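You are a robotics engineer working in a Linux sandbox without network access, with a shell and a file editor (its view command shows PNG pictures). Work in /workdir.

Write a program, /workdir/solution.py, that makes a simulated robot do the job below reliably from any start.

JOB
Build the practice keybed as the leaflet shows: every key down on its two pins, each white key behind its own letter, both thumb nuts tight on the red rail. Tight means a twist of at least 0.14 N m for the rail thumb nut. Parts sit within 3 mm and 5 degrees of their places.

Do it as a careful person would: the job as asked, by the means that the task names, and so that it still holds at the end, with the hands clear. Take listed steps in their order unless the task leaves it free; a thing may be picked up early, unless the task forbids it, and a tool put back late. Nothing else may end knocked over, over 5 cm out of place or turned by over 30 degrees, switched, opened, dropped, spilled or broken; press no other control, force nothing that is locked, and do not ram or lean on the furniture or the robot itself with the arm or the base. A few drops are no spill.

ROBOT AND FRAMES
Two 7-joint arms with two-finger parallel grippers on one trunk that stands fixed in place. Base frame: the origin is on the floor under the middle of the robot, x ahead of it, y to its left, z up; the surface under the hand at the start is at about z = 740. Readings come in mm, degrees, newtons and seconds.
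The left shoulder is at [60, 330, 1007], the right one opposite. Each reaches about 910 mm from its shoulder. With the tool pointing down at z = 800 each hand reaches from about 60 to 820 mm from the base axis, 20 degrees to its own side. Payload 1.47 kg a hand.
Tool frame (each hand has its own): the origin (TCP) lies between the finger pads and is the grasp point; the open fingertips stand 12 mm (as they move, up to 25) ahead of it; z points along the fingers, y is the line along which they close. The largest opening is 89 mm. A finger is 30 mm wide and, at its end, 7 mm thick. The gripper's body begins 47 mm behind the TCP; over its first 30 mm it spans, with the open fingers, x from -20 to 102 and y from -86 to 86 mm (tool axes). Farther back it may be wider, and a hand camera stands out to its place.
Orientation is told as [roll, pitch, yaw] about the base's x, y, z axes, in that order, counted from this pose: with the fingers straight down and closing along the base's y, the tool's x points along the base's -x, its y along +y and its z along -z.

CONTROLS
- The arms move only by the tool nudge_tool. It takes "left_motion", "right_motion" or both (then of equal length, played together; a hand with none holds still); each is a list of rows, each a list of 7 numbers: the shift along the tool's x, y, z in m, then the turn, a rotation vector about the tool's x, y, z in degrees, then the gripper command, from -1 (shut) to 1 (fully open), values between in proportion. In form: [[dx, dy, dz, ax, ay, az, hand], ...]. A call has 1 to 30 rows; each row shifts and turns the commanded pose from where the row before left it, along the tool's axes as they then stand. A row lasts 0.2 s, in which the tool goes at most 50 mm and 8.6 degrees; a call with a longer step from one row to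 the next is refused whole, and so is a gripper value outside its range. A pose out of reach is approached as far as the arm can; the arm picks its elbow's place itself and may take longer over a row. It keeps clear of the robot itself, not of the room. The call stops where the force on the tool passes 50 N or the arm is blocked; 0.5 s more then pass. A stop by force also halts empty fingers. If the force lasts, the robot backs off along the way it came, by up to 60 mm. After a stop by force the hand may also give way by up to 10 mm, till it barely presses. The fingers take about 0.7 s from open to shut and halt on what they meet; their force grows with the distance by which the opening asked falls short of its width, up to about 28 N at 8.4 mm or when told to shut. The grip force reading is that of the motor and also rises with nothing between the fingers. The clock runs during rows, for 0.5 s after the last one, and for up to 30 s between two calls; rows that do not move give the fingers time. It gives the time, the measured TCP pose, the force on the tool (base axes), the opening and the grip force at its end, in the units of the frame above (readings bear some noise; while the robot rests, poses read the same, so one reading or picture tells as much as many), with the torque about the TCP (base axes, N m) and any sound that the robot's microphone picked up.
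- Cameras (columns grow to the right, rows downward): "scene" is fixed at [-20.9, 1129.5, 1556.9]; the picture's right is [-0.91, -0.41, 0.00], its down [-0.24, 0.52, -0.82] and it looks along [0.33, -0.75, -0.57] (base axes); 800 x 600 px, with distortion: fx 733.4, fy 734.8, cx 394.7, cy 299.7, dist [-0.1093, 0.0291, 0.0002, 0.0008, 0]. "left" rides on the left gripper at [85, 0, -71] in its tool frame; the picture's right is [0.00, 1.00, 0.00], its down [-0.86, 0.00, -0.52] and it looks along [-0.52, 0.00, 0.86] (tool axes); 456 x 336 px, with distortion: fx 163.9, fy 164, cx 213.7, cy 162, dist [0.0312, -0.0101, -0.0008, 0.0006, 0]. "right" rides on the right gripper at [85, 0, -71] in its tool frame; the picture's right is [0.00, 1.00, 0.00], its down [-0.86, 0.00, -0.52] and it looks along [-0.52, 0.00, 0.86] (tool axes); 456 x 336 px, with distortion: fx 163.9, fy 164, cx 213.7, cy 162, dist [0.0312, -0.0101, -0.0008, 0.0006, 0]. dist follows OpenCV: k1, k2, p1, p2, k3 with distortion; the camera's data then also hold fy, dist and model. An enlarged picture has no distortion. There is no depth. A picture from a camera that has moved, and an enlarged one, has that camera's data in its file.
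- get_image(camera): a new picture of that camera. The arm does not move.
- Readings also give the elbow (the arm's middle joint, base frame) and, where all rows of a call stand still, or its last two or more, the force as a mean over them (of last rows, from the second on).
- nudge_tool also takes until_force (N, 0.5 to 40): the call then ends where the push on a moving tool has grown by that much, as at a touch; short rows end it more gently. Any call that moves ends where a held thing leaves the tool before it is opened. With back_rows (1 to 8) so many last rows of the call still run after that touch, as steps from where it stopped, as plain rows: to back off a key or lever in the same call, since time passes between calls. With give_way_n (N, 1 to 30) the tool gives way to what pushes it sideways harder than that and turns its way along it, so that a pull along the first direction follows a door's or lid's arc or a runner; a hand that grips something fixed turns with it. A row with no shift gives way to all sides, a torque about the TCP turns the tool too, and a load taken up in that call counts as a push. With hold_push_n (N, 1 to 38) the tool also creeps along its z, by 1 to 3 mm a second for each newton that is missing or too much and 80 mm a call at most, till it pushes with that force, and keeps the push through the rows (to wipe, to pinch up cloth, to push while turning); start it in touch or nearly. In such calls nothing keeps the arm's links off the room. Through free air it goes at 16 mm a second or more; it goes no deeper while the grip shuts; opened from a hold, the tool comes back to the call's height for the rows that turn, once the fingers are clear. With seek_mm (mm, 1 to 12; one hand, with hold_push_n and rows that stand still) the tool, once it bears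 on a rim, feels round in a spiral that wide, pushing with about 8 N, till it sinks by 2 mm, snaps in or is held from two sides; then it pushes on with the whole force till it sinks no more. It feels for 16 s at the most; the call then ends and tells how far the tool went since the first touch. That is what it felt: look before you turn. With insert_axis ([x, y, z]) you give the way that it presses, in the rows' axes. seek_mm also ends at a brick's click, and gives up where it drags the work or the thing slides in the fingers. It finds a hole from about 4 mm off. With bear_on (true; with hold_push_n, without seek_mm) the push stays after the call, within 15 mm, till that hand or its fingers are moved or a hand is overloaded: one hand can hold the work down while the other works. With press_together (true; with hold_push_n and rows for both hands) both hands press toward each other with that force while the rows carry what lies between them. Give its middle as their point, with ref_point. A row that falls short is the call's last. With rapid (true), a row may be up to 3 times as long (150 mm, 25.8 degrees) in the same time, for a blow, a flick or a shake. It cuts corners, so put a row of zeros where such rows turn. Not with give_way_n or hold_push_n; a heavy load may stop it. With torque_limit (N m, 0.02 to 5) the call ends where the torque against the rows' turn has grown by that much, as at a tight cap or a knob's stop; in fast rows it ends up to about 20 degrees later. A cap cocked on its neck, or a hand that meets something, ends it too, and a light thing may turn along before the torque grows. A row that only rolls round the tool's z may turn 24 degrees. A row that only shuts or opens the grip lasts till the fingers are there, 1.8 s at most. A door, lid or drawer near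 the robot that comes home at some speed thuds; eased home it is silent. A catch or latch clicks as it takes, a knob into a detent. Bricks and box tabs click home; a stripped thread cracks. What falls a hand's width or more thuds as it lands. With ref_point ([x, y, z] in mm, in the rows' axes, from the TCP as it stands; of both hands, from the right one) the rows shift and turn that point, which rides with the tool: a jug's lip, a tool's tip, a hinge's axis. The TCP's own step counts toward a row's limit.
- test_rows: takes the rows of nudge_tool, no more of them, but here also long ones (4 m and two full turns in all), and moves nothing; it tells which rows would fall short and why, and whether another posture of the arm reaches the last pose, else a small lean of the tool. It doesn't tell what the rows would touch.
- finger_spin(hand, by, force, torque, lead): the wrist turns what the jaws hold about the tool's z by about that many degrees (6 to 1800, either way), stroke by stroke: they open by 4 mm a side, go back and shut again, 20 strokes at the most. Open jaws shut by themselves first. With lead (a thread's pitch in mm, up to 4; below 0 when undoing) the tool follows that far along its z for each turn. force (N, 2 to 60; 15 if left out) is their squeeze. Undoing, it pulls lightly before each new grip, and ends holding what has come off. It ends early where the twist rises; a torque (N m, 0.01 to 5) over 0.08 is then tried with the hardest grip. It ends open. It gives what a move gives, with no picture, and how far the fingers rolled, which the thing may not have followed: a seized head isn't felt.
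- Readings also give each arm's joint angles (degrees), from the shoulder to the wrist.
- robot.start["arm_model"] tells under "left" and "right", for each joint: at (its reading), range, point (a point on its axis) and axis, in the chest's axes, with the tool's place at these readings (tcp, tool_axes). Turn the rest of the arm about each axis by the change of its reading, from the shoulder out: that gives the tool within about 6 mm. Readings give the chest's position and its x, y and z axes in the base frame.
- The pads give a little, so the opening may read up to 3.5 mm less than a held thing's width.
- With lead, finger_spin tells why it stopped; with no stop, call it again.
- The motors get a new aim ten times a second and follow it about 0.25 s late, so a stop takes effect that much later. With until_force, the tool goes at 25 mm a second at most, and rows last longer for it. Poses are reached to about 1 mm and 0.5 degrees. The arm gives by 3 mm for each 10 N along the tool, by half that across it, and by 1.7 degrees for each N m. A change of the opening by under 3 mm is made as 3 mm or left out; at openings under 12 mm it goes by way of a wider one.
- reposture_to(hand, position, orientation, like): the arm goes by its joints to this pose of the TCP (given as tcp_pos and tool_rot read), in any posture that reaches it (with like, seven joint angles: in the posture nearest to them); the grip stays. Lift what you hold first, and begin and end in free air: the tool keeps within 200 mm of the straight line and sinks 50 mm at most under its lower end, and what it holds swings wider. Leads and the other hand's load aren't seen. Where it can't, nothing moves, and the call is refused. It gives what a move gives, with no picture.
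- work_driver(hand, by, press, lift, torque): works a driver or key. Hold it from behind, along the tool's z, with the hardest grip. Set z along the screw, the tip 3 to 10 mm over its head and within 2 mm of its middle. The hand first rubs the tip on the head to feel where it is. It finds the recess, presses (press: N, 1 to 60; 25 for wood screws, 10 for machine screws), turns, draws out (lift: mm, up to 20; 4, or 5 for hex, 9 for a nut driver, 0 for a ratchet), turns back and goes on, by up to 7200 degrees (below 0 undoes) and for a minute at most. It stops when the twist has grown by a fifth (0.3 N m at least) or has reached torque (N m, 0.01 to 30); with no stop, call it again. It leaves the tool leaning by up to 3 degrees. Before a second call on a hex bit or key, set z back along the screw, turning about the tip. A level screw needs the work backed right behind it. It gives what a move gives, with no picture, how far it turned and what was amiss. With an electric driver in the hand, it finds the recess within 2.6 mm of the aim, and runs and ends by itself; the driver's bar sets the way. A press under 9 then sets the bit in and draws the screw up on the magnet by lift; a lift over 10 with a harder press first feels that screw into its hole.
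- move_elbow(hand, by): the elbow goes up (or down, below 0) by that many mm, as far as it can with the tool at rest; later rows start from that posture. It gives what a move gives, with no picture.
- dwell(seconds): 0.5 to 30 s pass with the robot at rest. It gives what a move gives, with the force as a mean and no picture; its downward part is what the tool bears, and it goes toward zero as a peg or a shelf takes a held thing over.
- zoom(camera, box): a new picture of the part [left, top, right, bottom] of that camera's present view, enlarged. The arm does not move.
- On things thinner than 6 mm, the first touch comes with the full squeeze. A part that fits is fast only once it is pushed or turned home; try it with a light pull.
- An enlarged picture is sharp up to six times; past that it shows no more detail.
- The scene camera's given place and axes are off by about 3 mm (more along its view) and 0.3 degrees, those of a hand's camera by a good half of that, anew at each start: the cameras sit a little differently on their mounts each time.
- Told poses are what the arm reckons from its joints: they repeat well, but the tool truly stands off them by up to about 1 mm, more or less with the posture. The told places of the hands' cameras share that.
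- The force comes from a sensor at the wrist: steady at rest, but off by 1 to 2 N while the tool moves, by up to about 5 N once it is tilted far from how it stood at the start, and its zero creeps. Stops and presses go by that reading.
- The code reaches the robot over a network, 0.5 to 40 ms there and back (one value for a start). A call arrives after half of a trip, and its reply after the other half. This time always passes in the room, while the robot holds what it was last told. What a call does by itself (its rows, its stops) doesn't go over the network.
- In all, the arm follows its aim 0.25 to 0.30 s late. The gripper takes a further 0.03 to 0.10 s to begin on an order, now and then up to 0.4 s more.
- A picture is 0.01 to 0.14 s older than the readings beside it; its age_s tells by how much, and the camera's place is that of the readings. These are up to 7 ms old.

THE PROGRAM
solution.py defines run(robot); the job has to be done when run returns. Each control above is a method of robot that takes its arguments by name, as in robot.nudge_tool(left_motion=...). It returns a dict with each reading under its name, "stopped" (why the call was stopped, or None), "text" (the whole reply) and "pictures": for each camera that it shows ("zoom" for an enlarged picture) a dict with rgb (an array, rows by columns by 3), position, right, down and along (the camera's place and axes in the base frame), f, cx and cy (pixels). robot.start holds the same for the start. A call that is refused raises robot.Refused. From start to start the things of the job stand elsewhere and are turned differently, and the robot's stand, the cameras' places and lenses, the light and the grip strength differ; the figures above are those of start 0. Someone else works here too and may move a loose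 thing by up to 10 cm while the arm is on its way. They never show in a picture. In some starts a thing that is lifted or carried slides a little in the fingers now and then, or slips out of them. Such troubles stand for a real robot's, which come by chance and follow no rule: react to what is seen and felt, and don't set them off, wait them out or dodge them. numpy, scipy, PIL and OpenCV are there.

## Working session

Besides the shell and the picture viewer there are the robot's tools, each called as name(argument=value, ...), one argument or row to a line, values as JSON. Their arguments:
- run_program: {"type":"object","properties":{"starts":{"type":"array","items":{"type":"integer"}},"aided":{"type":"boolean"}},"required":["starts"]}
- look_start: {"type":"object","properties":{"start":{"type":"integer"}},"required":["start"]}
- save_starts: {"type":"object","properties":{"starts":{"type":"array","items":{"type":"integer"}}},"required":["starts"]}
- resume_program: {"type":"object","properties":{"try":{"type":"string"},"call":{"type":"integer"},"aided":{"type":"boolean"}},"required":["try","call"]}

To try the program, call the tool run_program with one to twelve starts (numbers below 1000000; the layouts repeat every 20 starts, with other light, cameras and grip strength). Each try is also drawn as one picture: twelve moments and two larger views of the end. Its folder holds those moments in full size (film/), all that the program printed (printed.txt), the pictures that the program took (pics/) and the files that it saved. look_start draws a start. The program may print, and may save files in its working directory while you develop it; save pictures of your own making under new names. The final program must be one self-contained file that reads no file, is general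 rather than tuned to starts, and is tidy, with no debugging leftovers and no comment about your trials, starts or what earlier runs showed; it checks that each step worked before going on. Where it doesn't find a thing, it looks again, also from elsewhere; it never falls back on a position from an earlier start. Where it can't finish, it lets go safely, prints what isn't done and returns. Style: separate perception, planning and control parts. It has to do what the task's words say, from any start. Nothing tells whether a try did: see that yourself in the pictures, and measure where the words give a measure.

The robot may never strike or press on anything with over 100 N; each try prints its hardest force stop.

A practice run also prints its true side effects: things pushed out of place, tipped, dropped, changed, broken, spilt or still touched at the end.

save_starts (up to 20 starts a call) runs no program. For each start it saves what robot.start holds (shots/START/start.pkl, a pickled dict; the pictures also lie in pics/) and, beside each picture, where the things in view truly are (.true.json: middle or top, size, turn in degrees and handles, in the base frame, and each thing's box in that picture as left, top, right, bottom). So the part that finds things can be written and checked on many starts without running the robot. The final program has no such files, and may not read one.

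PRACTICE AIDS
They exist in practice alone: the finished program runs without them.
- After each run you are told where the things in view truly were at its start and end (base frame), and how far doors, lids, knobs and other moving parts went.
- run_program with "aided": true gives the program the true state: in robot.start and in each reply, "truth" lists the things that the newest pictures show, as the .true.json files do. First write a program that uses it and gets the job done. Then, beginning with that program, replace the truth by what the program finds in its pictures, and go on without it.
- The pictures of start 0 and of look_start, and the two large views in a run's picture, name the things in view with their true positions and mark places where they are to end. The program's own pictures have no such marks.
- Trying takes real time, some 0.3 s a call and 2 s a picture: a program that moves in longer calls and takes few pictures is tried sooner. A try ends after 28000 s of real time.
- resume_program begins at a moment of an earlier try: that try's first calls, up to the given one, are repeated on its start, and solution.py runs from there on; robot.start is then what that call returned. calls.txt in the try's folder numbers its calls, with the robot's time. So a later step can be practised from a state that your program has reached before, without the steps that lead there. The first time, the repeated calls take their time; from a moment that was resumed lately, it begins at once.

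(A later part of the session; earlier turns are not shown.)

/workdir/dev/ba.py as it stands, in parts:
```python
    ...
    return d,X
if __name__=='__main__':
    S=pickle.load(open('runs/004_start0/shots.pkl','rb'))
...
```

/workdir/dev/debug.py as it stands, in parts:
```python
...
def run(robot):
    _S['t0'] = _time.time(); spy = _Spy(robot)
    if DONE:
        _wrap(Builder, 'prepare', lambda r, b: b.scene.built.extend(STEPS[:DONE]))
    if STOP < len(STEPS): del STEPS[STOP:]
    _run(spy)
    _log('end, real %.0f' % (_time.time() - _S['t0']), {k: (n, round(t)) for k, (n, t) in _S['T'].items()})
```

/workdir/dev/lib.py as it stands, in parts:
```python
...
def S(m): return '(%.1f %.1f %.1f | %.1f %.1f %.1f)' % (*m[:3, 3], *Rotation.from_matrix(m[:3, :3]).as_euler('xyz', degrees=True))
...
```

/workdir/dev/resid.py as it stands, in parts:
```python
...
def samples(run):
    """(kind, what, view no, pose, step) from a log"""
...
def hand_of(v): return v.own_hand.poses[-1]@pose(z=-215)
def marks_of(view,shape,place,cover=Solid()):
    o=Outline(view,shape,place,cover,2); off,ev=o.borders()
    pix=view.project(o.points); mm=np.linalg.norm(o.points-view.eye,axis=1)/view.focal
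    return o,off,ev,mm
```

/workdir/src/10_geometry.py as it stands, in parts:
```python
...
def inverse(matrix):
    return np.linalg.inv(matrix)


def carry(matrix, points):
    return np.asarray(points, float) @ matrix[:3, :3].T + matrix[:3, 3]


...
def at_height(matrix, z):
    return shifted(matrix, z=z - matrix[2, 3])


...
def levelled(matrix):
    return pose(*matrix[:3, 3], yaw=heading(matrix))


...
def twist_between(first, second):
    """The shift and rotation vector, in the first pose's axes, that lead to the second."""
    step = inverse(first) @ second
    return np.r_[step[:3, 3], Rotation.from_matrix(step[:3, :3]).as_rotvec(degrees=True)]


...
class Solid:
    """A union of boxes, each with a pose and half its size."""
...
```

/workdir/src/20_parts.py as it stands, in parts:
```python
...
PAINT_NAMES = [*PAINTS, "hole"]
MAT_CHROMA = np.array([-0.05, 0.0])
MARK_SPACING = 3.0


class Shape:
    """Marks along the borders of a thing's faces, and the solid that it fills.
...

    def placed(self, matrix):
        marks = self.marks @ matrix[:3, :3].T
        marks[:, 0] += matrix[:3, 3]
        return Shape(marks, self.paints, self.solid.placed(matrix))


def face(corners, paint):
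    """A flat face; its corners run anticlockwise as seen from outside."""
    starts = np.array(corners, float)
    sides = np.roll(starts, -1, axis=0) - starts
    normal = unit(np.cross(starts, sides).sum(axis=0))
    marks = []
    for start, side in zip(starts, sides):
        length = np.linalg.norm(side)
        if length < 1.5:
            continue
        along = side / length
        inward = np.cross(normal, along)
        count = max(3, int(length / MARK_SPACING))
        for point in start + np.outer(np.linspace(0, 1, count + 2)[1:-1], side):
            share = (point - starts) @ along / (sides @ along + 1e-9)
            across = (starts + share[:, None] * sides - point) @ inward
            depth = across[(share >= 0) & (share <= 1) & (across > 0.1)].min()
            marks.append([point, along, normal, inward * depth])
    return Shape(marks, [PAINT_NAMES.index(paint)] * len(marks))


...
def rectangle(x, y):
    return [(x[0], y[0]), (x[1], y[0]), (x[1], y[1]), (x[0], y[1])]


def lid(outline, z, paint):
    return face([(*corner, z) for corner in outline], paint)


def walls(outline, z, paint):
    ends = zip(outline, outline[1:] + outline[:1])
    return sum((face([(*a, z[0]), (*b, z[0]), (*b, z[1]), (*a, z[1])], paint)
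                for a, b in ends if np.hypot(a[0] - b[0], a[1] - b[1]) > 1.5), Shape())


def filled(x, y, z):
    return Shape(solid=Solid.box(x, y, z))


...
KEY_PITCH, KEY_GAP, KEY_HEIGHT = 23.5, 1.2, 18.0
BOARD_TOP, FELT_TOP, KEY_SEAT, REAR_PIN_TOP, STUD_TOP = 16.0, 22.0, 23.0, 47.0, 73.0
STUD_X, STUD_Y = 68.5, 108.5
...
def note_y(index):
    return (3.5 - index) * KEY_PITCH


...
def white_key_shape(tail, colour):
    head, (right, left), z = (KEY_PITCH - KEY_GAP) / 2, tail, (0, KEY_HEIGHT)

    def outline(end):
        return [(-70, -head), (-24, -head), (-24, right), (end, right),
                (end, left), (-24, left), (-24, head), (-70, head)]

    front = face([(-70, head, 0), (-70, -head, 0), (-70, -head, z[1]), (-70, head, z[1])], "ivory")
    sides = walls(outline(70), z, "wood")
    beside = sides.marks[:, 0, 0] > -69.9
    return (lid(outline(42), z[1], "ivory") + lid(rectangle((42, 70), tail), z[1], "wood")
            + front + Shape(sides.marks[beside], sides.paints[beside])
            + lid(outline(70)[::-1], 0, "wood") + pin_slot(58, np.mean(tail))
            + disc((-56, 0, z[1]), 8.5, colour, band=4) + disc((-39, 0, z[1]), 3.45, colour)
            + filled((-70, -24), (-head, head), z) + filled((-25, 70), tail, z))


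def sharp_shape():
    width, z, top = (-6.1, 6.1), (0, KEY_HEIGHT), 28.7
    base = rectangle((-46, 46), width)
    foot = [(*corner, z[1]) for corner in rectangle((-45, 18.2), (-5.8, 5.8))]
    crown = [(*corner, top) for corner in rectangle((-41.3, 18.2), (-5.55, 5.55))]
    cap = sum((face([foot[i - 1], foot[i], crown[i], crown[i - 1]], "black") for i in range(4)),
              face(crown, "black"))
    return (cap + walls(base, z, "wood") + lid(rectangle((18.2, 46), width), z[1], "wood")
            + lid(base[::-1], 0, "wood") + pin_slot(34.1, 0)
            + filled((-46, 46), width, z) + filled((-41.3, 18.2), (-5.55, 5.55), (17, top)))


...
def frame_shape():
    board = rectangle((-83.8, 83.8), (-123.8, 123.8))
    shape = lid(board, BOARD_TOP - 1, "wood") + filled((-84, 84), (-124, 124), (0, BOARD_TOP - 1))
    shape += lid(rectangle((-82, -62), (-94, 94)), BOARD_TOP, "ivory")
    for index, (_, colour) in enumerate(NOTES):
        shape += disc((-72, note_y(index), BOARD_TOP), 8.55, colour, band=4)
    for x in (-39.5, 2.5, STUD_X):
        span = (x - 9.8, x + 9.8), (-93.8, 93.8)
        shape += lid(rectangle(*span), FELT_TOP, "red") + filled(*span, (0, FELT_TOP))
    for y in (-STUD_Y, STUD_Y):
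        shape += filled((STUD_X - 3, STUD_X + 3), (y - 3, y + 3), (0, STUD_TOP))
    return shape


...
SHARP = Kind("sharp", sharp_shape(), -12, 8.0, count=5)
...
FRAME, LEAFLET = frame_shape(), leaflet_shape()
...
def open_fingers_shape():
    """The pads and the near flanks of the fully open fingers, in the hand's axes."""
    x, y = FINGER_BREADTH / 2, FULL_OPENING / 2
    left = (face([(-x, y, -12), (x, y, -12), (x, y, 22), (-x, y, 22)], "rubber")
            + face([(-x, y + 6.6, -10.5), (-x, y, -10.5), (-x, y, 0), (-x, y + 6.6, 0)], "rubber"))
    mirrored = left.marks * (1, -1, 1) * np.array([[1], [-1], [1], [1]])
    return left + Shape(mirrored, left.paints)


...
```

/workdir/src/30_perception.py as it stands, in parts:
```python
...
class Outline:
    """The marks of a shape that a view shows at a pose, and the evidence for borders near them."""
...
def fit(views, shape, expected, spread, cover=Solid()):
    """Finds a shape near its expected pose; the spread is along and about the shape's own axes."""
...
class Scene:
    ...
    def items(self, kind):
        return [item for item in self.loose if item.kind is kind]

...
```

```bash
cd /workdir; python3 - <<'E'
p='/workdir/src/20_parts.py'; s=open(p).read()
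s=s.replace("MARK_SPACING = 3.0\n","")
s=s.replace("count = max(3, int(length / MARK_SPACING))","count = int(2.4 * np.sqrt(length))")
s=s.replace('''    def placed(self, matrix):
        marks = self.marks @''','''    def without(self, x, z=None):
        """The shape without the marks of the borders that run across it at this place."""
        point = self.marks[:, 0]
        kept = ~np.isclose(point[:, 0], x)
        if z is not None:
            kept |= ~np.isclose(point[:, 2], z)
        return Shape(self.marks[kept], self.paints[kept], self.solid)

    def placed(self, matrix):
        marks = self.marks @''')
s=s.replace('''    sides = walls(outline(70), z, "wood")
    beside = sides.marks[:, 0, 0] > -69.9
''','')
s=s.replace("+ front + Shape(sides.marks[beside], sides.paints[beside])",'+ front + walls(outline(70), z, "wood").without(-70)')
s=s.replace('''    return (cap + walls(base, z, "wood") + lid(rectangle((18.2, 46), width), z[1], "wood")
''','''    return (cap.without(-41.3) + walls(base, z, "wood").without(-46, z[1])
            + lid(rectangle((18.2, 46), width), z[1], "wood")
''')
s=s.replace('''    left = (face([(-x, y, -12), (x, y, -12), (x, y, 22), (-x, y, 22)], "rubber")
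            + face([(-x, y + 6.6, -10.5), (-x, y, -10.5), (-x, y, 0), (-x, y + 6.6, 0)], "rubber"))''','''    left = (face([(-x, y, -11), (x, y, -11), (x, y, 23), (-x, y, 23)], "rubber")
            + face([(-x, y + 6.6, -9.5), (-x, y, -9.5), (-x, y, 1), (-x, y + 6.6, 1)], "rubber"))''')
s=s.replace("16.0, 22.0, 23.0, 47.0, 73.0","16.0, 23.0, 24.0, 48.0, 73.0")
s=s.replace('''lid(board, BOARD_TOP - 1, "wood") + filled((-84, 84), (-124, 124), (0, BOARD_TOP - 1))''','''lid(board, BOARD_TOP, "wood") + filled((-84, 84), (-124, 124), (0, BOARD_TOP))''')
s=s.replace('''(-94, 94)), BOARD_TOP, "ivory")''','''(-94, 94)), BOARD_TOP + 1, "ivory")''').replace("note_y(index), BOARD_TOP), 8.55","note_y(index), BOARD_TOP + 1), 8.55")
open(p,'w').write(s)
E
cat > /tmp/g2.py <<'E'
exec(open('/workdir/dev/resid.py').read())
old=Outline._linearise
def lin(self,local,place,pixel,inward): self.local=local; self.points=carry(place,local); self.pixel=pixel; self.inward=inward; old(self,local,place,pixel,inward)
Outline._linearise=lin
_lv=load_view
def load_view(run,n):
    v=_lv(run,n)
    if run[:3]<='010': v.eye=v.eye+hand_of(v)[:3,2]*1.0
    return v
from collections import defaultdict
def edges(v,shape,place,R,cover=Solid()):
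        o,off,ev,mm=marks_of(v,shape,place,cover)
        m=shape.marks; idx=[np.argmin(np.linalg.norm(m[:,0]-p,axis=1)+(shape.paints!=q)) for p,q in zip(o.local,o.paints)]
        E=defaultdict(list)
        for i,a,e,k in zip(idx,off,ev,mm):
            p,al,n,ac=m[i]; key=tuple('*' if abs(al[j])>.3 else round(p[j],0 if j!=1 else 1) for j in range(3)); nm=PAINT_NAMES[shape.paints[i]]
            if 3.9<np.linalg.norm(ac)<4.1 and nm!='hole' or 6.8<np.linalg.norm(ac)<7 and nm!='hole': nm='disc'; key=(-72 if p[0]<-62 and p[2]<17.5 else -56 if p[0]<-45 else -39,'near' if ac[0]>.7*np.linalg.norm(ac) else 'far' if ac[0]<-.7*np.linalg.norm(ac) else 'side')
            elif len(shape.marks)>250 and key[1]!='*': key=(key[0],'Y',key[2])
            if e>.25: E[(nm,*map(str,key))].append((a,k))
        for k,a in E.items(): R[k].append(np.median(a,axis=0))
def show(R):
    for k,a in sorted(R.items()):
        a=np.array(a)
        if len(a)>3: print('  ',*k,len(a),'px %.2f +- %.2f  (%.2f mm)'%(np.median(a[:,0]),a[:,0].std(),np.median(a[:,0]*a[:,1])))
def known(s,v):
    kind=s['step'].kind
    if s['what']=='item':
        if abs(s['place'][2,3]-752)<2.5: return at_height(levelled(s['place']),752)
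    elif s['what']=='held':
        if s['fresh'] and abs(s['item'][2,3]-752)<2.5 and not (s['run']=='010_start0' and kind is SHARP):
            return hand_of(v)@inverse(s['tcp'])@at_height(levelled(s['item']),752)
def report(sel,SS):
  for what in('item','held'):
    R=defaultdict(list); D=[]
    for s in SS:
        kind=s['step'].kind
        if not sel(kind) or s['what']!=what: continue
        v=load_view(s['run'],s['n']); pl=known(s,v)
        if pl is None: continue
        f=fit([v],kind.shape,pl,(1.5,1.5,.02,.02,.02,1)); edges(v,kind.shape,f.place,R)
        g=fit([v],kind.shape,f.place,(3,.7,3,.4,3,.4)); D.append([*twist_between(f.place,g.place),f.quality,g.quality])
    print(what,'free-known',np.mean(D,0),np.std(D,0)); show(R)
SS=samples('010_start0')+samples('010_start21')
if __name__=='__main__':
    report(lambda k:k is SHARP,SS); report(lambda k:'key' in k.name,SS)
    R=defaultdict(list); Z=[]
    for run,ns in(('010_start0',(4,8,9)),('010_start21',(4,9,10)),('009_start0',(4,8,9))):
        for n in ns:
            v=load_view(run,n); fr=[s for s in samples(run) if s['what']=='held'][0]['frame']
            f=fit([v],FRAME,at_height(levelled(fr),752),(2,2,.02,.02,.02,1)); edges(v,FRAME,f.place,R); g=fit([v],FRAME,f.place,(2,2,2,.2,.2,.7)); print(S(g.place),round(g.quality,2))
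    show(R)
E
python3 /tmp/g2.py
```

```text
item free-known [ 0.33  0.03 -0.56  0.14 -0.17 -0.    0.97  0.97] [0.18 0.02 0.34 0.06 0.28 0.02 0.02 0.03]
   black * Y * 27 px -0.24 +- 0.11  (-0.12 mm)
   black * Y 29.0 27 px -0.66 +- 0.54  (-0.34 mm)
   black -45.0 * 18.0 27 px 0.17 +- 0.32  (0.09 mm)
   black 18.0 * 29.0 27 px 0.54 +- 0.27  (0.31 mm)
   hole * Y 18.0 27 px 0.23 +- 0.19  (0.15 mm)
   hole 31.0 * 18.0 27 px 0.06 +- 0.18  (0.04 mm)
   hole 37.0 * 18.0 27 px 0.13 +- 0.41  (0.08 mm)
   wood * Y 18.0 27 px -0.00 +- 0.07  (-0.00 mm)
   wood -46.0 * 0.0 27 px 0.14 +- 0.16  (0.08 mm)
   wood -46.0 Y * 27 px 0.06 +- 0.09  (0.03 mm)
   wood 46.0 * 18.0 27 px 0.13 +- 0.24  (0.09 mm)
held free-known [ 0.18  0.01 -0.31  0.04  0.05 -0.01  0.68  0.68] [0.44 0.04 0.57 0.07 0.47 0.03 0.07 0.08]
   black * Y * 29 px -0.30 +- 0.42  (-0.10 mm)
   black * Y 29.0 32 px -0.39 +- 0.30  (-0.15 mm)
   black -45.0 * 18.0 24 px 0.72 +- 0.44  (0.24 mm)
   black 18.0 * 29.0 32 px 0.84 +- 0.38  (0.37 mm)
   hole * Y 18.0 32 px 0.54 +- 0.14  (0.27 mm)
   hole 37.0 * 18.0 32 px 0.53 +- 0.51  (0.27 mm)
   wood * Y 18.0 32 px 0.06 +- 0.12  (0.03 mm)
   wood -46.0 * 0.0 32 px 0.00 +- 0.37  (0.00 mm)
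   wood -46.0 Y * 32 px 0.10 +- 0.32  (0.03 mm)
   wood 46.0 * 18.0 32 px 0.08 +- 0.47  (0.04 mm)
item free-known [-0.24 -0.    0.28  0.    0.4   0.    0.98  0.98] [0.24 0.02 0.44 0.01 0.27 0.02 0.05 0.04]
   disc -39 far 16 px -0.06 +- 0.14  (-0.03 mm)
   disc -39 near 16 px 0.49 +- 0.30  (0.21 mm)
   disc -39 side 16 px 0.18 +- 0.15  (0.08 mm)
   disc -56 far 16 px -0.07 +- 0.17  (-0.03 mm)
   disc -56 near 16 px 0.41 +- 0.40  (0.17 mm)
   disc -56 side 16 px 0.07 +- 0.13  (0.03 mm)
   hole * Y 18.0 16 px 0.27 +- 0.21  (0.16 mm)
   hole 55.0 * 18.0 16 px -0.08 +- 0.23  (-0.05 mm)
   hole 61.0 * 18.0 16 px 0.38 +- 0.49  (0.23 mm)
   ivory * Y 18.0 16 px -0.09 +- 0.12  (-0.04 mm)
   ivory -24.0 * 18.0 14 px -0.04 +- 0.28  (-0.02 mm)
   ivory -70.0 * 18.0 16 px -0.70 +- 0.72  (-0.30 mm)
   ivory 42.0 * 18.0 16 px 0.11 +- 0.24  (0.07 mm)
   wood * Y 18.0 16 px -0.03 +- 0.10  (-0.02 mm)
   wood 42.0 * 18.0 16 px -0.11 +- 0.24  (-0.07 mm)
   wood 70.0 * 18.0 16 px 0.38 +- 0.27  (0.24 mm)
held free-known [ 0.08 -0.   -0.21 -0.01  0.07 -0.    0.84  0.91] [0.29 0.03 0.48 0.02 0.56 0.04 0.08 0.03]
   disc -39 far 33 px -0.28 +- 0.49  (-0.08 mm)
   disc -39 near 35 px 0.56 +- 0.66  (0.15 mm)
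   disc -39 side 35 px 0.21 +- 0.18  (0.06 mm)
   disc -56 far 34 px -0.05 +- 0.66  (-0.01 mm)
   disc -56 near 35 px 0.09 +- 0.84  (0.02 mm)
   disc -56 side 35 px 0.02 +- 0.26  (0.01 mm)
   hole * Y 18.0 35 px 0.35 +- 0.19  (0.17 mm)
   hole 55.0 * 18.0 32 px -0.38 +- 0.86  (-0.18 mm)
   hole 61.0 * 18.0 28 px 0.56 +- 0.87  (0.27 mm)
   ivory * Y 18.0 35 px -0.02 +- 0.20  (-0.01 mm)
   ivory -24.0 * 18.0 29 px 0.46 +- 0.42  (0.14 mm)
   ivory -70.0 * 18.0 33 px 0.04 +- 0.28  (0.01 mm)
   ivory 42.0 * 18.0 31 px 0.21 +- 0.75  (0.09 mm)
   wood * Y 18.0 35 px 0.05 +- 0.19  (0.02 mm)
   wood 42.0 * 18.0 31 px -0.21 +- 0.75  (-0.09 mm)
   wood 70.0 * 18.0 21 px 0.34 +- 0.90  (0.17 mm)
(413.5 73.8 752.4 | -0.1 0.0 0.2) 0.88
(414.1 74.1 752.6 | -0.1 0.0 0.2) 0.88
(414.3 74.1 752.6 | -0.1 0.1 0.2) 0.83
(514.4 76.4 751.4 | -0.0 0.0 0.3) 0.61
(514.5 77.2 752.0 | -0.0 0.0 0.7) 0.75
(515.1 77.0 752.2 | -0.0 -0.0 0.3) 0.9
(413.4 73.9 752.5 | -0.1 0.0 0.2) 0.88
(414.1 74.1 752.7 | -0.1 0.0 0.2) 0.89
(414.1 73.8 752.7 | -0.1 0.1 0.2) 0.82
   disc -72 far 8 px 0.11 +- 0.14  (0.10 mm)
   disc -72 near 8 px -0.10 +- 0.25  (-0.06 mm)
   disc -72 side 8 px -0.01 +- 0.08  (-0.01 mm)
   ivory * Y 17.0 8 px -0.32 +- 0.08  (-0.19 mm)
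   ivory -62.0 * 17.0 8 px -0.01 +- 0.10  (-0.01 mm)
   ivory -82.0 * 17.0 8 px -0.52 +- 0.17  (-0.27 mm)
   red * Y 23.0 7 px 0.10 +- 0.82  (0.17 mm)
   red -30.0 * 23.0 8 px -0.15 +- 0.19  (-0.09 mm)
   red -49.0 * 23.0 8 px 0.23 +- 0.23  (0.12 mm)
   red -7.0 * 23.0 8 px 0.67 +- 0.23  (0.45 mm)
   red 12.0 * 23.0 8 px -0.22 +- 0.32  (-0.14 mm)
   red 59.0 * 23.0 8 px -0.26 +- 0.40  (-0.28 mm)
   red 78.0 * 23.0 8 px -0.63 +- 0.84  (-0.62 mm)
   wood * Y 16.0 9 px -0.01 +- 0.08  (-0.01 mm)
   wood -84.0 * 16.0 8 px 0.85 +- 0.19  (0.56 mm)
```

```bash
cd /workdir && ls && wc -l src/* dev/* && cat src/10_geometry* src/20_parts*
```

```text
dev
log.txt
pics
runs
shots
solution.py
src
start0
  124 src/10_geometry.py
  298 src/20_parts.py
  519 src/30_perception.py
  219 src/40_planning.py
  106 src/50_control.py
  280 src/60_job.py
   79 dev/ba.py
   45 dev/base.py
   37 dev/colstat.py
   57 dev/debug.py
   23 dev/e1.py
   14 dev/e2.py
   36 dev/gather.py
   20 dev/geo.py
   32 dev/lib.py
    6 dev/mk.sh
   15 dev/mont.py
   26 dev/resid.py
 1936 total
"""Builds the practice keybed: white keys, sharps, cheek blocks, red rail and thumb nuts.

Lengths are in mm and angles in degrees. Poses are 4x4 matrices. A part's own axes have x along
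its length (toward the rear of the keybed), z up and the origin in the middle of its underside.
A hand's axes have the origin at the TCP, z back along the fingers and the camera on the -x side.
"""
from dataclasses import dataclass
from itertools import chain, pairwise, product

import cv2
import numpy as np
from scipy.ndimage import maximum_filter1d
from scipy.spatial.transform import Rotation


# ======================================================================================
# Geometry
# ======================================================================================

def pose(x=0.0, y=0.0, z=0.0, yaw=0.0, pitch=0.0, roll=0.0):
    matrix = np.eye(4)
    matrix[:3, :3] = Rotation.from_euler("xyz", [roll, pitch, yaw], degrees=True).as_matrix()
    matrix[:3, 3] = x, y, z
    return matrix


def inverse(matrix):
    return np.linalg.inv(matrix)


def carry(matrix, points):
    return np.asarray(points, float) @ matrix[:3, :3].T + matrix[:3, 3]


def shifted(matrix, x=0.0, y=0.0, z=0.0):
    """The same pose, moved along the base's axes."""
    return pose(x, y, z) @ matrix


def at_height(matrix, z):
    return shifted(matrix, z=z - matrix[2, 3])


def heading(matrix):
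    return np.degrees(np.arctan2(matrix[1, 0], matrix[0, 0]))


def tilt(matrix):
    return np.degrees(np.arccos(np.clip(matrix[2, 2], -1, 1)))


def levelled(matrix):
    return pose(*matrix[:3, 3], yaw=heading(matrix))


def twist_pose(twist):
    """The pose for a shift and a rotation vector."""
    matrix = np.eye(4)
    matrix[:3, :3] = Rotation.from_rotvec(twist[3:], degrees=True).as_matrix()
    matrix[:3, 3] = twist[:3]
    return matrix


def twist_between(first, second):
    """The shift and rotation vector, in the first pose's axes, that lead to the second."""
    step = inverse(first) @ second
    return np.r_[step[:3, 3], Rotation.from_matrix(step[:3, :3]).as_rotvec(degrees=True)]


def distance(first, second):
    return np.linalg.norm(first[:3, 3] - second[:3, 3])


def angle(first, second):
    return np.linalg.norm(twist_between(first, second)[3:])


def unit(vectors):
    return vectors / np.maximum(np.linalg.norm(vectors, axis=-1, keepdims=True), 1e-9)


class Solid:
    """A union of boxes, each with a pose and half its size."""

    def __init__(self, poses=(), halves=()):
        self.poses = np.reshape(poses, (-1, 4, 4))
        self.halves = np.reshape(halves, (-1, 3))

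    @classmethod
    def box(cls, x, y, z):
        bounds = np.array([x, y, z], float)
        return cls([pose(*bounds.mean(axis=1))], [np.ptp(bounds, axis=1) / 2])

    def __add__(self, other):
        return Solid(np.r_[self.poses, other.poses], np.r_[self.halves, other.halves])

    def placed(self, matrix):
        return Solid(matrix @ self.poses, self.halves)

    def _local(self, points):
        return (points[None] - self.poses[:, None, :3, 3]) @ self.poses[:, :3, :3]

    def points(self, step=np.inf):
        """The boxes' corners, and points that fill them this far apart."""
        grids = [list(product(*(np.linspace(-h, h, int(2 * h / step) + 2) for h in half)))
                 for half in self.halves]
        return np.vstack([carry(matrix, grid) for matrix, grid in zip(self.poses, grids)])

    def gap(self, points):
        """The least distance of the points from the solid; below zero if one is inside."""
        beyond = np.abs(self._local(points)) - self.halves[:, None]
        gaps = np.linalg.norm(np.maximum(beyond, 0), axis=2) + np.minimum(beyond.max(axis=2), 0)
        return gaps.min(initial=np.inf)

    def hides(self, eye, points):
        """Which of the points cannot be seen from the eye."""
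        start = self._local(eye[None])
        ray = self._local(points) - start + 1e-9
        half = self.halves[:, None] - 0.2
        near, far = (-half - start) / ray, (half - start) / ray
        enter, leave = np.minimum(near, far).max(axis=2), np.maximum(near, far).min(axis=2)
        return ((enter < leave) & (enter < 1) & (leave > 0)).any(axis=0)


# ======================================================================================
# The things: their shapes, and their seats as the leaflet shows them
# ======================================================================================

# Paints: a stretch of chroma (log red/green, log green/blue), its width, and log lightness.
PAINTS = {
    "ivory": ((0.02, 0.04), (0.08, 0.21), 0.075, (4.55, 9.0)),
    "wood": ((0.12, 0.32), (0.25, 0.60), 0.07, (3.5, 9.0)),
    "black": ((0.04, 0.10), (0.11, 0.22), 0.07, (0.0, 4.85)),
    "brown": ((0.24, 0.24), (0.42, 0.45), 0.06, (0.0, 4.95)),
    "brass": ((0.10, 0.60), (0.35, 1.40), 0.17, (3.9, 9.0)),
    "red": ((0.62, 0.16), (1.20, 0.28), 0.16, (0.0, 9.0)),
    "orange": ((0.38, 0.55), (0.62, 0.95), 0.12, (4.0, 9.0)),
    "yellow": ((0.13, 0.75), (0.20, 1.45), 0.13, (4.0, 9.0)),
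    "green": ((-0.22, 0.45), (-0.65, 0.78), 0.15, (0.0, 9.0)),
    "teal": ((-0.38, 0.14), (-1.00, 0.16), 0.15, (0.0, 9.0)),
    "blue": ((-0.07, -0.24), (-0.35, -0.75), 0.14, (0.0, 9.0)),
    "purple": ((0.32, -0.22), (0.68, -0.60), 0.15, (0.0, 9.0)),
    "rubber": ((0.00, 0.00), (0.01, 0.01), 0.40, (0.0, 3.9)),
}
PAINT_NAMES = [*PAINTS, "hole"]
MAT_CHROMA = np.array([-0.05, 0.0])


class Shape:
    """Marks along the borders of a thing's faces, and the solid that it fills.

    A mark holds its point, the border's direction, the face's normal and the way across the face.
    """

    def __init__(self, marks=(), paints=(), solid=None):
        self.marks = np.reshape(marks, (-1, 4, 3))
        self.paints = np.array(paints, int)
        self.solid = solid or Solid()

    def __add__(self, other):
        return Shape(np.r_[self.marks, other.marks], np.r_[self.paints, other.paints],
                     self.solid + other.solid)

    def without(self, x, z=None):
        """The shape without the marks of the borders that run across it at this place."""
        point = self.marks[:, 0]
        kept = ~np.isclose(point[:, 0], x)
        if z is not None:
            kept |= ~np.isclose(point[:, 2], z)
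        return Shape(self.marks[kept], self.paints[kept], self.solid)

    def placed(self, matrix):
        marks = self.marks @ matrix[:3, :3].T
        marks[:, 0] += matrix[:3, 3]
        return Shape(marks, self.paints, self.solid.placed(matrix))


def face(corners, paint):
    """A flat face; its corners run anticlockwise as seen from outside."""
    starts = np.array(corners, float)
    sides = np.roll(starts, -1, axis=0) - starts
    normal = unit(np.cross(starts, sides).sum(axis=0))
    marks = []
    for start, side in zip(starts, sides):
        length = np.linalg.norm(side)
        if length < 1.5:
            continue
        along = side / length
        inward = np.cross(normal, along)
        count = int(2.4 * np.sqrt(length))
        for point in start + np.outer(np.linspace(0, 1, count + 2)[1:-1], side):
            share = (point - starts) @ along / (sides @ along + 1e-9)
            across = (starts + share[:, None] * sides - point) @ inward
            depth = across[(share >= 0) & (share <= 1) & (across > 0.1)].min()
            marks.append([point, along, normal, inward * depth])
    return Shape(marks, [PAINT_NAMES.index(paint)] * len(marks))


def disc(centre, radius, paint, band=None, facing=1):
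    """A round face that looks up or down; its paint reaches in from the rim by the band."""
    turns = np.linspace(0, 2 * np.pi, max(12, int(radius * 2.5)), endpoint=False)
    outward = np.c_[np.cos(turns), np.sin(turns), 0 * turns]
    normal = np.tile([0.0, 0.0, facing], (len(turns), 1))
    marks = [centre + radius * outward, np.cross(normal, outward), normal,
             -outward * (band or 2 * radius)]
    return Shape(np.stack(marks, axis=1), [PAINT_NAMES.index(paint)] * len(turns))


def rectangle(x, y):
    return [(x[0], y[0]), (x[1], y[0]), (x[1], y[1]), (x[0], y[1])]


def lid(outline, z, paint):
    return face([(*corner, z) for corner in outline], paint)


def walls(outline, z, paint):
    ends = zip(outline, outline[1:] + outline[:1])
    return sum((face([(*a, z[0]), (*b, z[0]), (*b, z[1]), (*a, z[1])], paint)
                for a, b in ends if np.hypot(a[0] - b[0], a[1] - b[1]) > 1.5), Shape())


def filled(x, y, z):
    return Shape(solid=Solid.box(x, y, z))


def cuboid(x, y, z, paint):
    outline = rectangle(x, y)
    return (lid(outline, z[1], paint) + walls(outline, z, paint) + lid(outline[::-1], z[0], paint)
            + filled(x, y, z))


def pin_slot(x, y):
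    outline = rectangle((x - 3.3, x + 3.3), (y - 2.3, y + 2.3))
    return lid(outline, KEY_HEIGHT, "hole") + lid(outline[::-1], 0, "hole")


def bores(spacing, radius, height):
    return sum((disc((x, 0, z), radius, "hole", facing=1 if z else -1)
                for x in (-spacing, spacing) for z in (0, height)), Shape())


KEY_PITCH, KEY_GAP, KEY_HEIGHT = 23.5, 1.2, 18.0
BOARD_TOP, FELT_TOP, KEY_SEAT, REAR_PIN_TOP, STUD_TOP = 16.0, 23.0, 24.0, 48.0, 73.0
STUD_X, STUD_Y = 68.5, 108.5
BLOCK_HEIGHT, RAIL_HEIGHT, NUT_HEIGHT = 34.0, 10.5, 14.0
NOTES = [("low C", "red"), ("D", "orange"), ("E", "yellow"), ("F", "green"),
         ("G", "teal"), ("A", "blue"), ("B", "purple"), ("high C", "red")]
# The thirteen tails: five share the width of C to E, seven that of F to B, and high C has its own.
TAIL_BORDERS = KEY_PITCH * np.r_[np.linspace(4, 1, 6), np.linspace(1, -3, 8)[1:], -4]
WHITE_TAILS, SHARP_TAILS = (0, 2, 4, 5, 7, 9, 11, 12), (1, 3, 6, 8, 10)


def note_y(index):
    return (3.5 - index) * KEY_PITCH


def tail_span(index):
    return TAIL_BORDERS[index + 1] + KEY_GAP / 2, TAIL_BORDERS[index] - KEY_GAP / 2


def white_key_shape(tail, colour):
    head, (right, left), z = (KEY_PITCH - KEY_GAP) / 2, tail, (0, KEY_HEIGHT)

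    def outline(end):
        return [(-70, -head), (-24, -head), (-24, right), (end, right),
                (end, left), (-24, left), (-24, head), (-70, head)]

    front = face([(-70, head, 0), (-70, -head, 0), (-70, -head, z[1]), (-70, head, z[1])], "ivory")
    return (lid(outline(42), z[1], "ivory") + lid(rectangle((42, 70), tail), z[1], "wood")
            + front + walls(outline(70), z, "wood").without(-70)
            + lid(outline(70)[::-1], 0, "wood") + pin_slot(58, np.mean(tail))
            + disc((-56, 0, z[1]), 8.5, colour, band=4) + disc((-39, 0, z[1]), 3.45, colour)
            + filled((-70, -24), (-head, head), z) + filled((-25, 70), tail, z))


def sharp_shape():
    width, z, top = (-6.1, 6.1), (0, KEY_HEIGHT), 28.7
    base = rectangle((-46, 46), width)
    foot = [(*corner, z[1]) for corner in rectangle((-45, 18.2), (-5.8, 5.8))]
    crown = [(*corner, top) for corner in rectangle((-41.3, 18.2), (-5.55, 5.55))]
    cap = sum((face([foot[i - 1], foot[i], crown[i], crown[i - 1]], "black") for i in range(4)),
              face(crown, "black"))
    return (cap.without(-41.3) + walls(base, z, "wood").without(-46, z[1])
            + lid(rectangle((18.2, 46), width), z[1], "wood")
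            + lid(base[::-1], 0, "wood") + pin_slot(34.1, 0)
            + filled((-46, 46), width, z) + filled((-41.3, 18.2), (-5.55, 5.55), (17, top)))


def nut_shape():
    core = Solid.box((-10.8, 10.8), (-4.4, 4.4), (0, NUT_HEIGHT))
    return (disc((0, 0, NUT_HEIGHT), 11.7, "brass", band=8) + disc((0, 0, NUT_HEIGHT), 3.35, "hole")
            + Shape(solid=sum((core.placed(pose(yaw=45 * i)) for i in range(4)), Solid())))


def frame_shape():
    board = rectangle((-83.8, 83.8), (-123.8, 123.8))
    shape = lid(board, BOARD_TOP, "wood") + filled((-84, 84), (-124, 124), (0, BOARD_TOP))
    shape += lid(rectangle((-82, -62), (-94, 94)), BOARD_TOP + 1, "ivory")
    for index, (_, colour) in enumerate(NOTES):
        shape += disc((-72, note_y(index), BOARD_TOP + 1), 8.55, colour, band=4)
    for x in (-39.5, 2.5, STUD_X):
        span = (x - 9.8, x + 9.8), (-93.8, 93.8)
        shape += lid(rectangle(*span), FELT_TOP, "red") + filled(*span, (0, FELT_TOP))
    for y in (-STUD_Y, STUD_Y):
        shape += filled((STUD_X - 3, STUD_X + 3), (y - 3, y + 3), (0, STUD_TOP))
    return shape


def leaflet_shape():
    sheet = face([(0, 210, 0), (0, -210, 0), (0, -210, 297), (0, 210, 297)], "ivory")
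    return (sheet + filled((0, 30), (-210, 210), (0, 297))).placed(pose(z=2, pitch=27))


@dataclass(eq=False)
class Hold:
    """A grip on a part."""
    place: np.ndarray    # the hand's pose in the part's axes
    width: float         # between the fingers


@dataclass(eq=False)
class Kind:
    """A kind of part, and where the fingers hold it to seat it."""
    name: str
    shape: Shape
    grip_x: float
    depth: float         # how far the fingertips reach down from the top
    period: float = 360  # the turn after which it looks the same; below 360, also upside down
    count: int = 1

    def __post_init__(self):
        self.points = self.shape.solid.points(step=5)
        self.length = np.ptp(self.points[:, 0])

    def resting(self, roll):
        """Its pose when it lies at this roll, on and about the origin."""
        _, y, z = carry(pose(roll=roll), self.points).T
        return pose(0, -(y.max() + y.min()) / 2, -z.min(), roll=roll)

    def hold(self, roll=0, x=None, yaw=0):
        """A grip from above while it lies at this roll."""
        x, rest = self.grip_x if x is None else x, self.resting(roll)
        points = carry(rest, self.points)
        _, y, z = points[np.abs(points[:, 0] - x) < FINGER_BREADTH / 2].T
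        y = y[z > z.max() - self.depth]
        hand = pose(x, (y.max() + y.min()) / 2, z.max() - self.depth + FINGERTIP, yaw=yaw)
        return Hold(inverse(rest) @ hand, np.ptp(y))

    def alike(self, place):
        """The poses that cannot be told from this one."""
        return [place @ pose(yaw=yaw) for yaw in range(0, 360, max(self.period, 45))]


@dataclass(eq=False)
class Step:
    """One part of the build, with its seat in the frame's axes."""
    name: str
    kind: Kind
    seat: np.ndarray
    lead: float          # how far above the seat the part meets its first pin or stud
    drop: float = 0.0    # how far above it a finger comes down on the neighbouring key


SHARP = Kind("sharp", sharp_shape(), -12, 8.0, count=5)
BLOCK = Kind("cheek block", cuboid((-69.7, 69.7), (-12.8, 12.8), (0, BLOCK_HEIGHT), "brown")
             + bores(58, 3.9, BLOCK_HEIGHT), 10, 8.0, period=180, count=2)
RAIL = Kind("rail", cuboid((-121.3, 121.3), (-10.1, 10.1), (0, RAIL_HEIGHT), "red")
            + bores(STUD_Y, 3.7, RAIL_HEIGHT), -20, 7.0, period=180)
NUT = Kind("thumb nut", nut_shape(), 0, 10.0, period=15, count=2)
FRAME, LEAFLET = frame_shape(), leaflet_shape()


def build_steps():
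    steps = []
    for index, ((note, colour), slot) in enumerate(zip(NOTES, WHITE_TAILS)):
        tail = np.array(tail_span(slot)) - note_y(index)
        abuts = slot - 1 in WHITE_TAILS
        kind = Kind(f"{note} key", white_key_shape(tail, colour), 10, 6.5 if abuts else 8.0)
        steps.append(Step(kind.name, kind, pose(10.5, note_y(index), KEY_SEAT),
                          REAR_PIN_TOP - KEY_SEAT, kind.depth if abuts else 0.0))
    for note, slot in zip("CDFGA", SHARP_TAILS):
        steps.append(Step(f"{note} sharp", SHARP, pose(34.5, np.mean(tail_span(slot)), KEY_SEAT),
                          REAR_PIN_TOP - KEY_SEAT))
    sides = (("left", STUD_Y), ("right", -STUD_Y))
    rail_z, nut_z = BOARD_TOP + BLOCK_HEIGHT, BOARD_TOP + BLOCK_HEIGHT + RAIL_HEIGHT
    steps += [Step(f"{side} cheek block", BLOCK, pose(10.5, y, BOARD_TOP), STUD_TOP - BOARD_TOP)
              for side, y in sides]
    steps.append(Step("rail", RAIL, pose(STUD_X, 0, rail_z, yaw=90), STUD_TOP - rail_z))
    steps += [Step(f"{side} thumb nut", NUT, pose(STUD_X, y, nut_z), STUD_TOP - nut_z)
              for side, y in sides]
    return steps


STEPS = build_steps()
KINDS = list(dict.fromkeys(step.kind for step in STEPS))
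FINGERTIP, FINGER_BREADTH, FULL_OPENING = 25.0, 31.0, 88.8


def open_fingers_shape():
    """The pads and the near flanks of the fully open fingers, in the hand's axes."""
    x, y = FINGER_BREADTH / 2, FULL_OPENING / 2
    left = (face([(-x, y, -11), (x, y, -11), (x, y, 23), (-x, y, 23)], "rubber")
            + face([(-x, y + 6.6, -9.5), (-x, y, -9.5), (-x, y, 1), (-x, y + 6.6, 1)], "rubber"))
    mirrored = left.marks * (1, -1, 1) * np.array([[1], [-1], [1], [1]])
    return left + Shape(mirrored, left.paints)


def hand_solid(opening):
    """The fingers, their links, the gripper's body and the camera, in the hand's axes."""
    inner = opening / 2
    finger = (Solid.box((-16, 16), (inner, inner + 7), (-FINGERTIP, 16))
              + Solid.box((-16, 16), (inner + 7, inner + 13.5), (-16, 16))
              + Solid.box((-18, 18), (inner + 2, inner + 22), (14, 32))
              + Solid.box((-18, 18), (inner + 4, 52 + 0.75 * inner), (32, 50)))
    return (finger + finger.placed(pose(yaw=180))
            + Solid.box((-27, 27), (-52, 52), (47, 150))
            + Solid.box((27, 56), (-25, 25), (82, 120))
            + Solid.box((-112, -27), (-25, 25), (73, 110))
            + Solid.box((-50, 50), (-50, 50), (150, 280)))
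```

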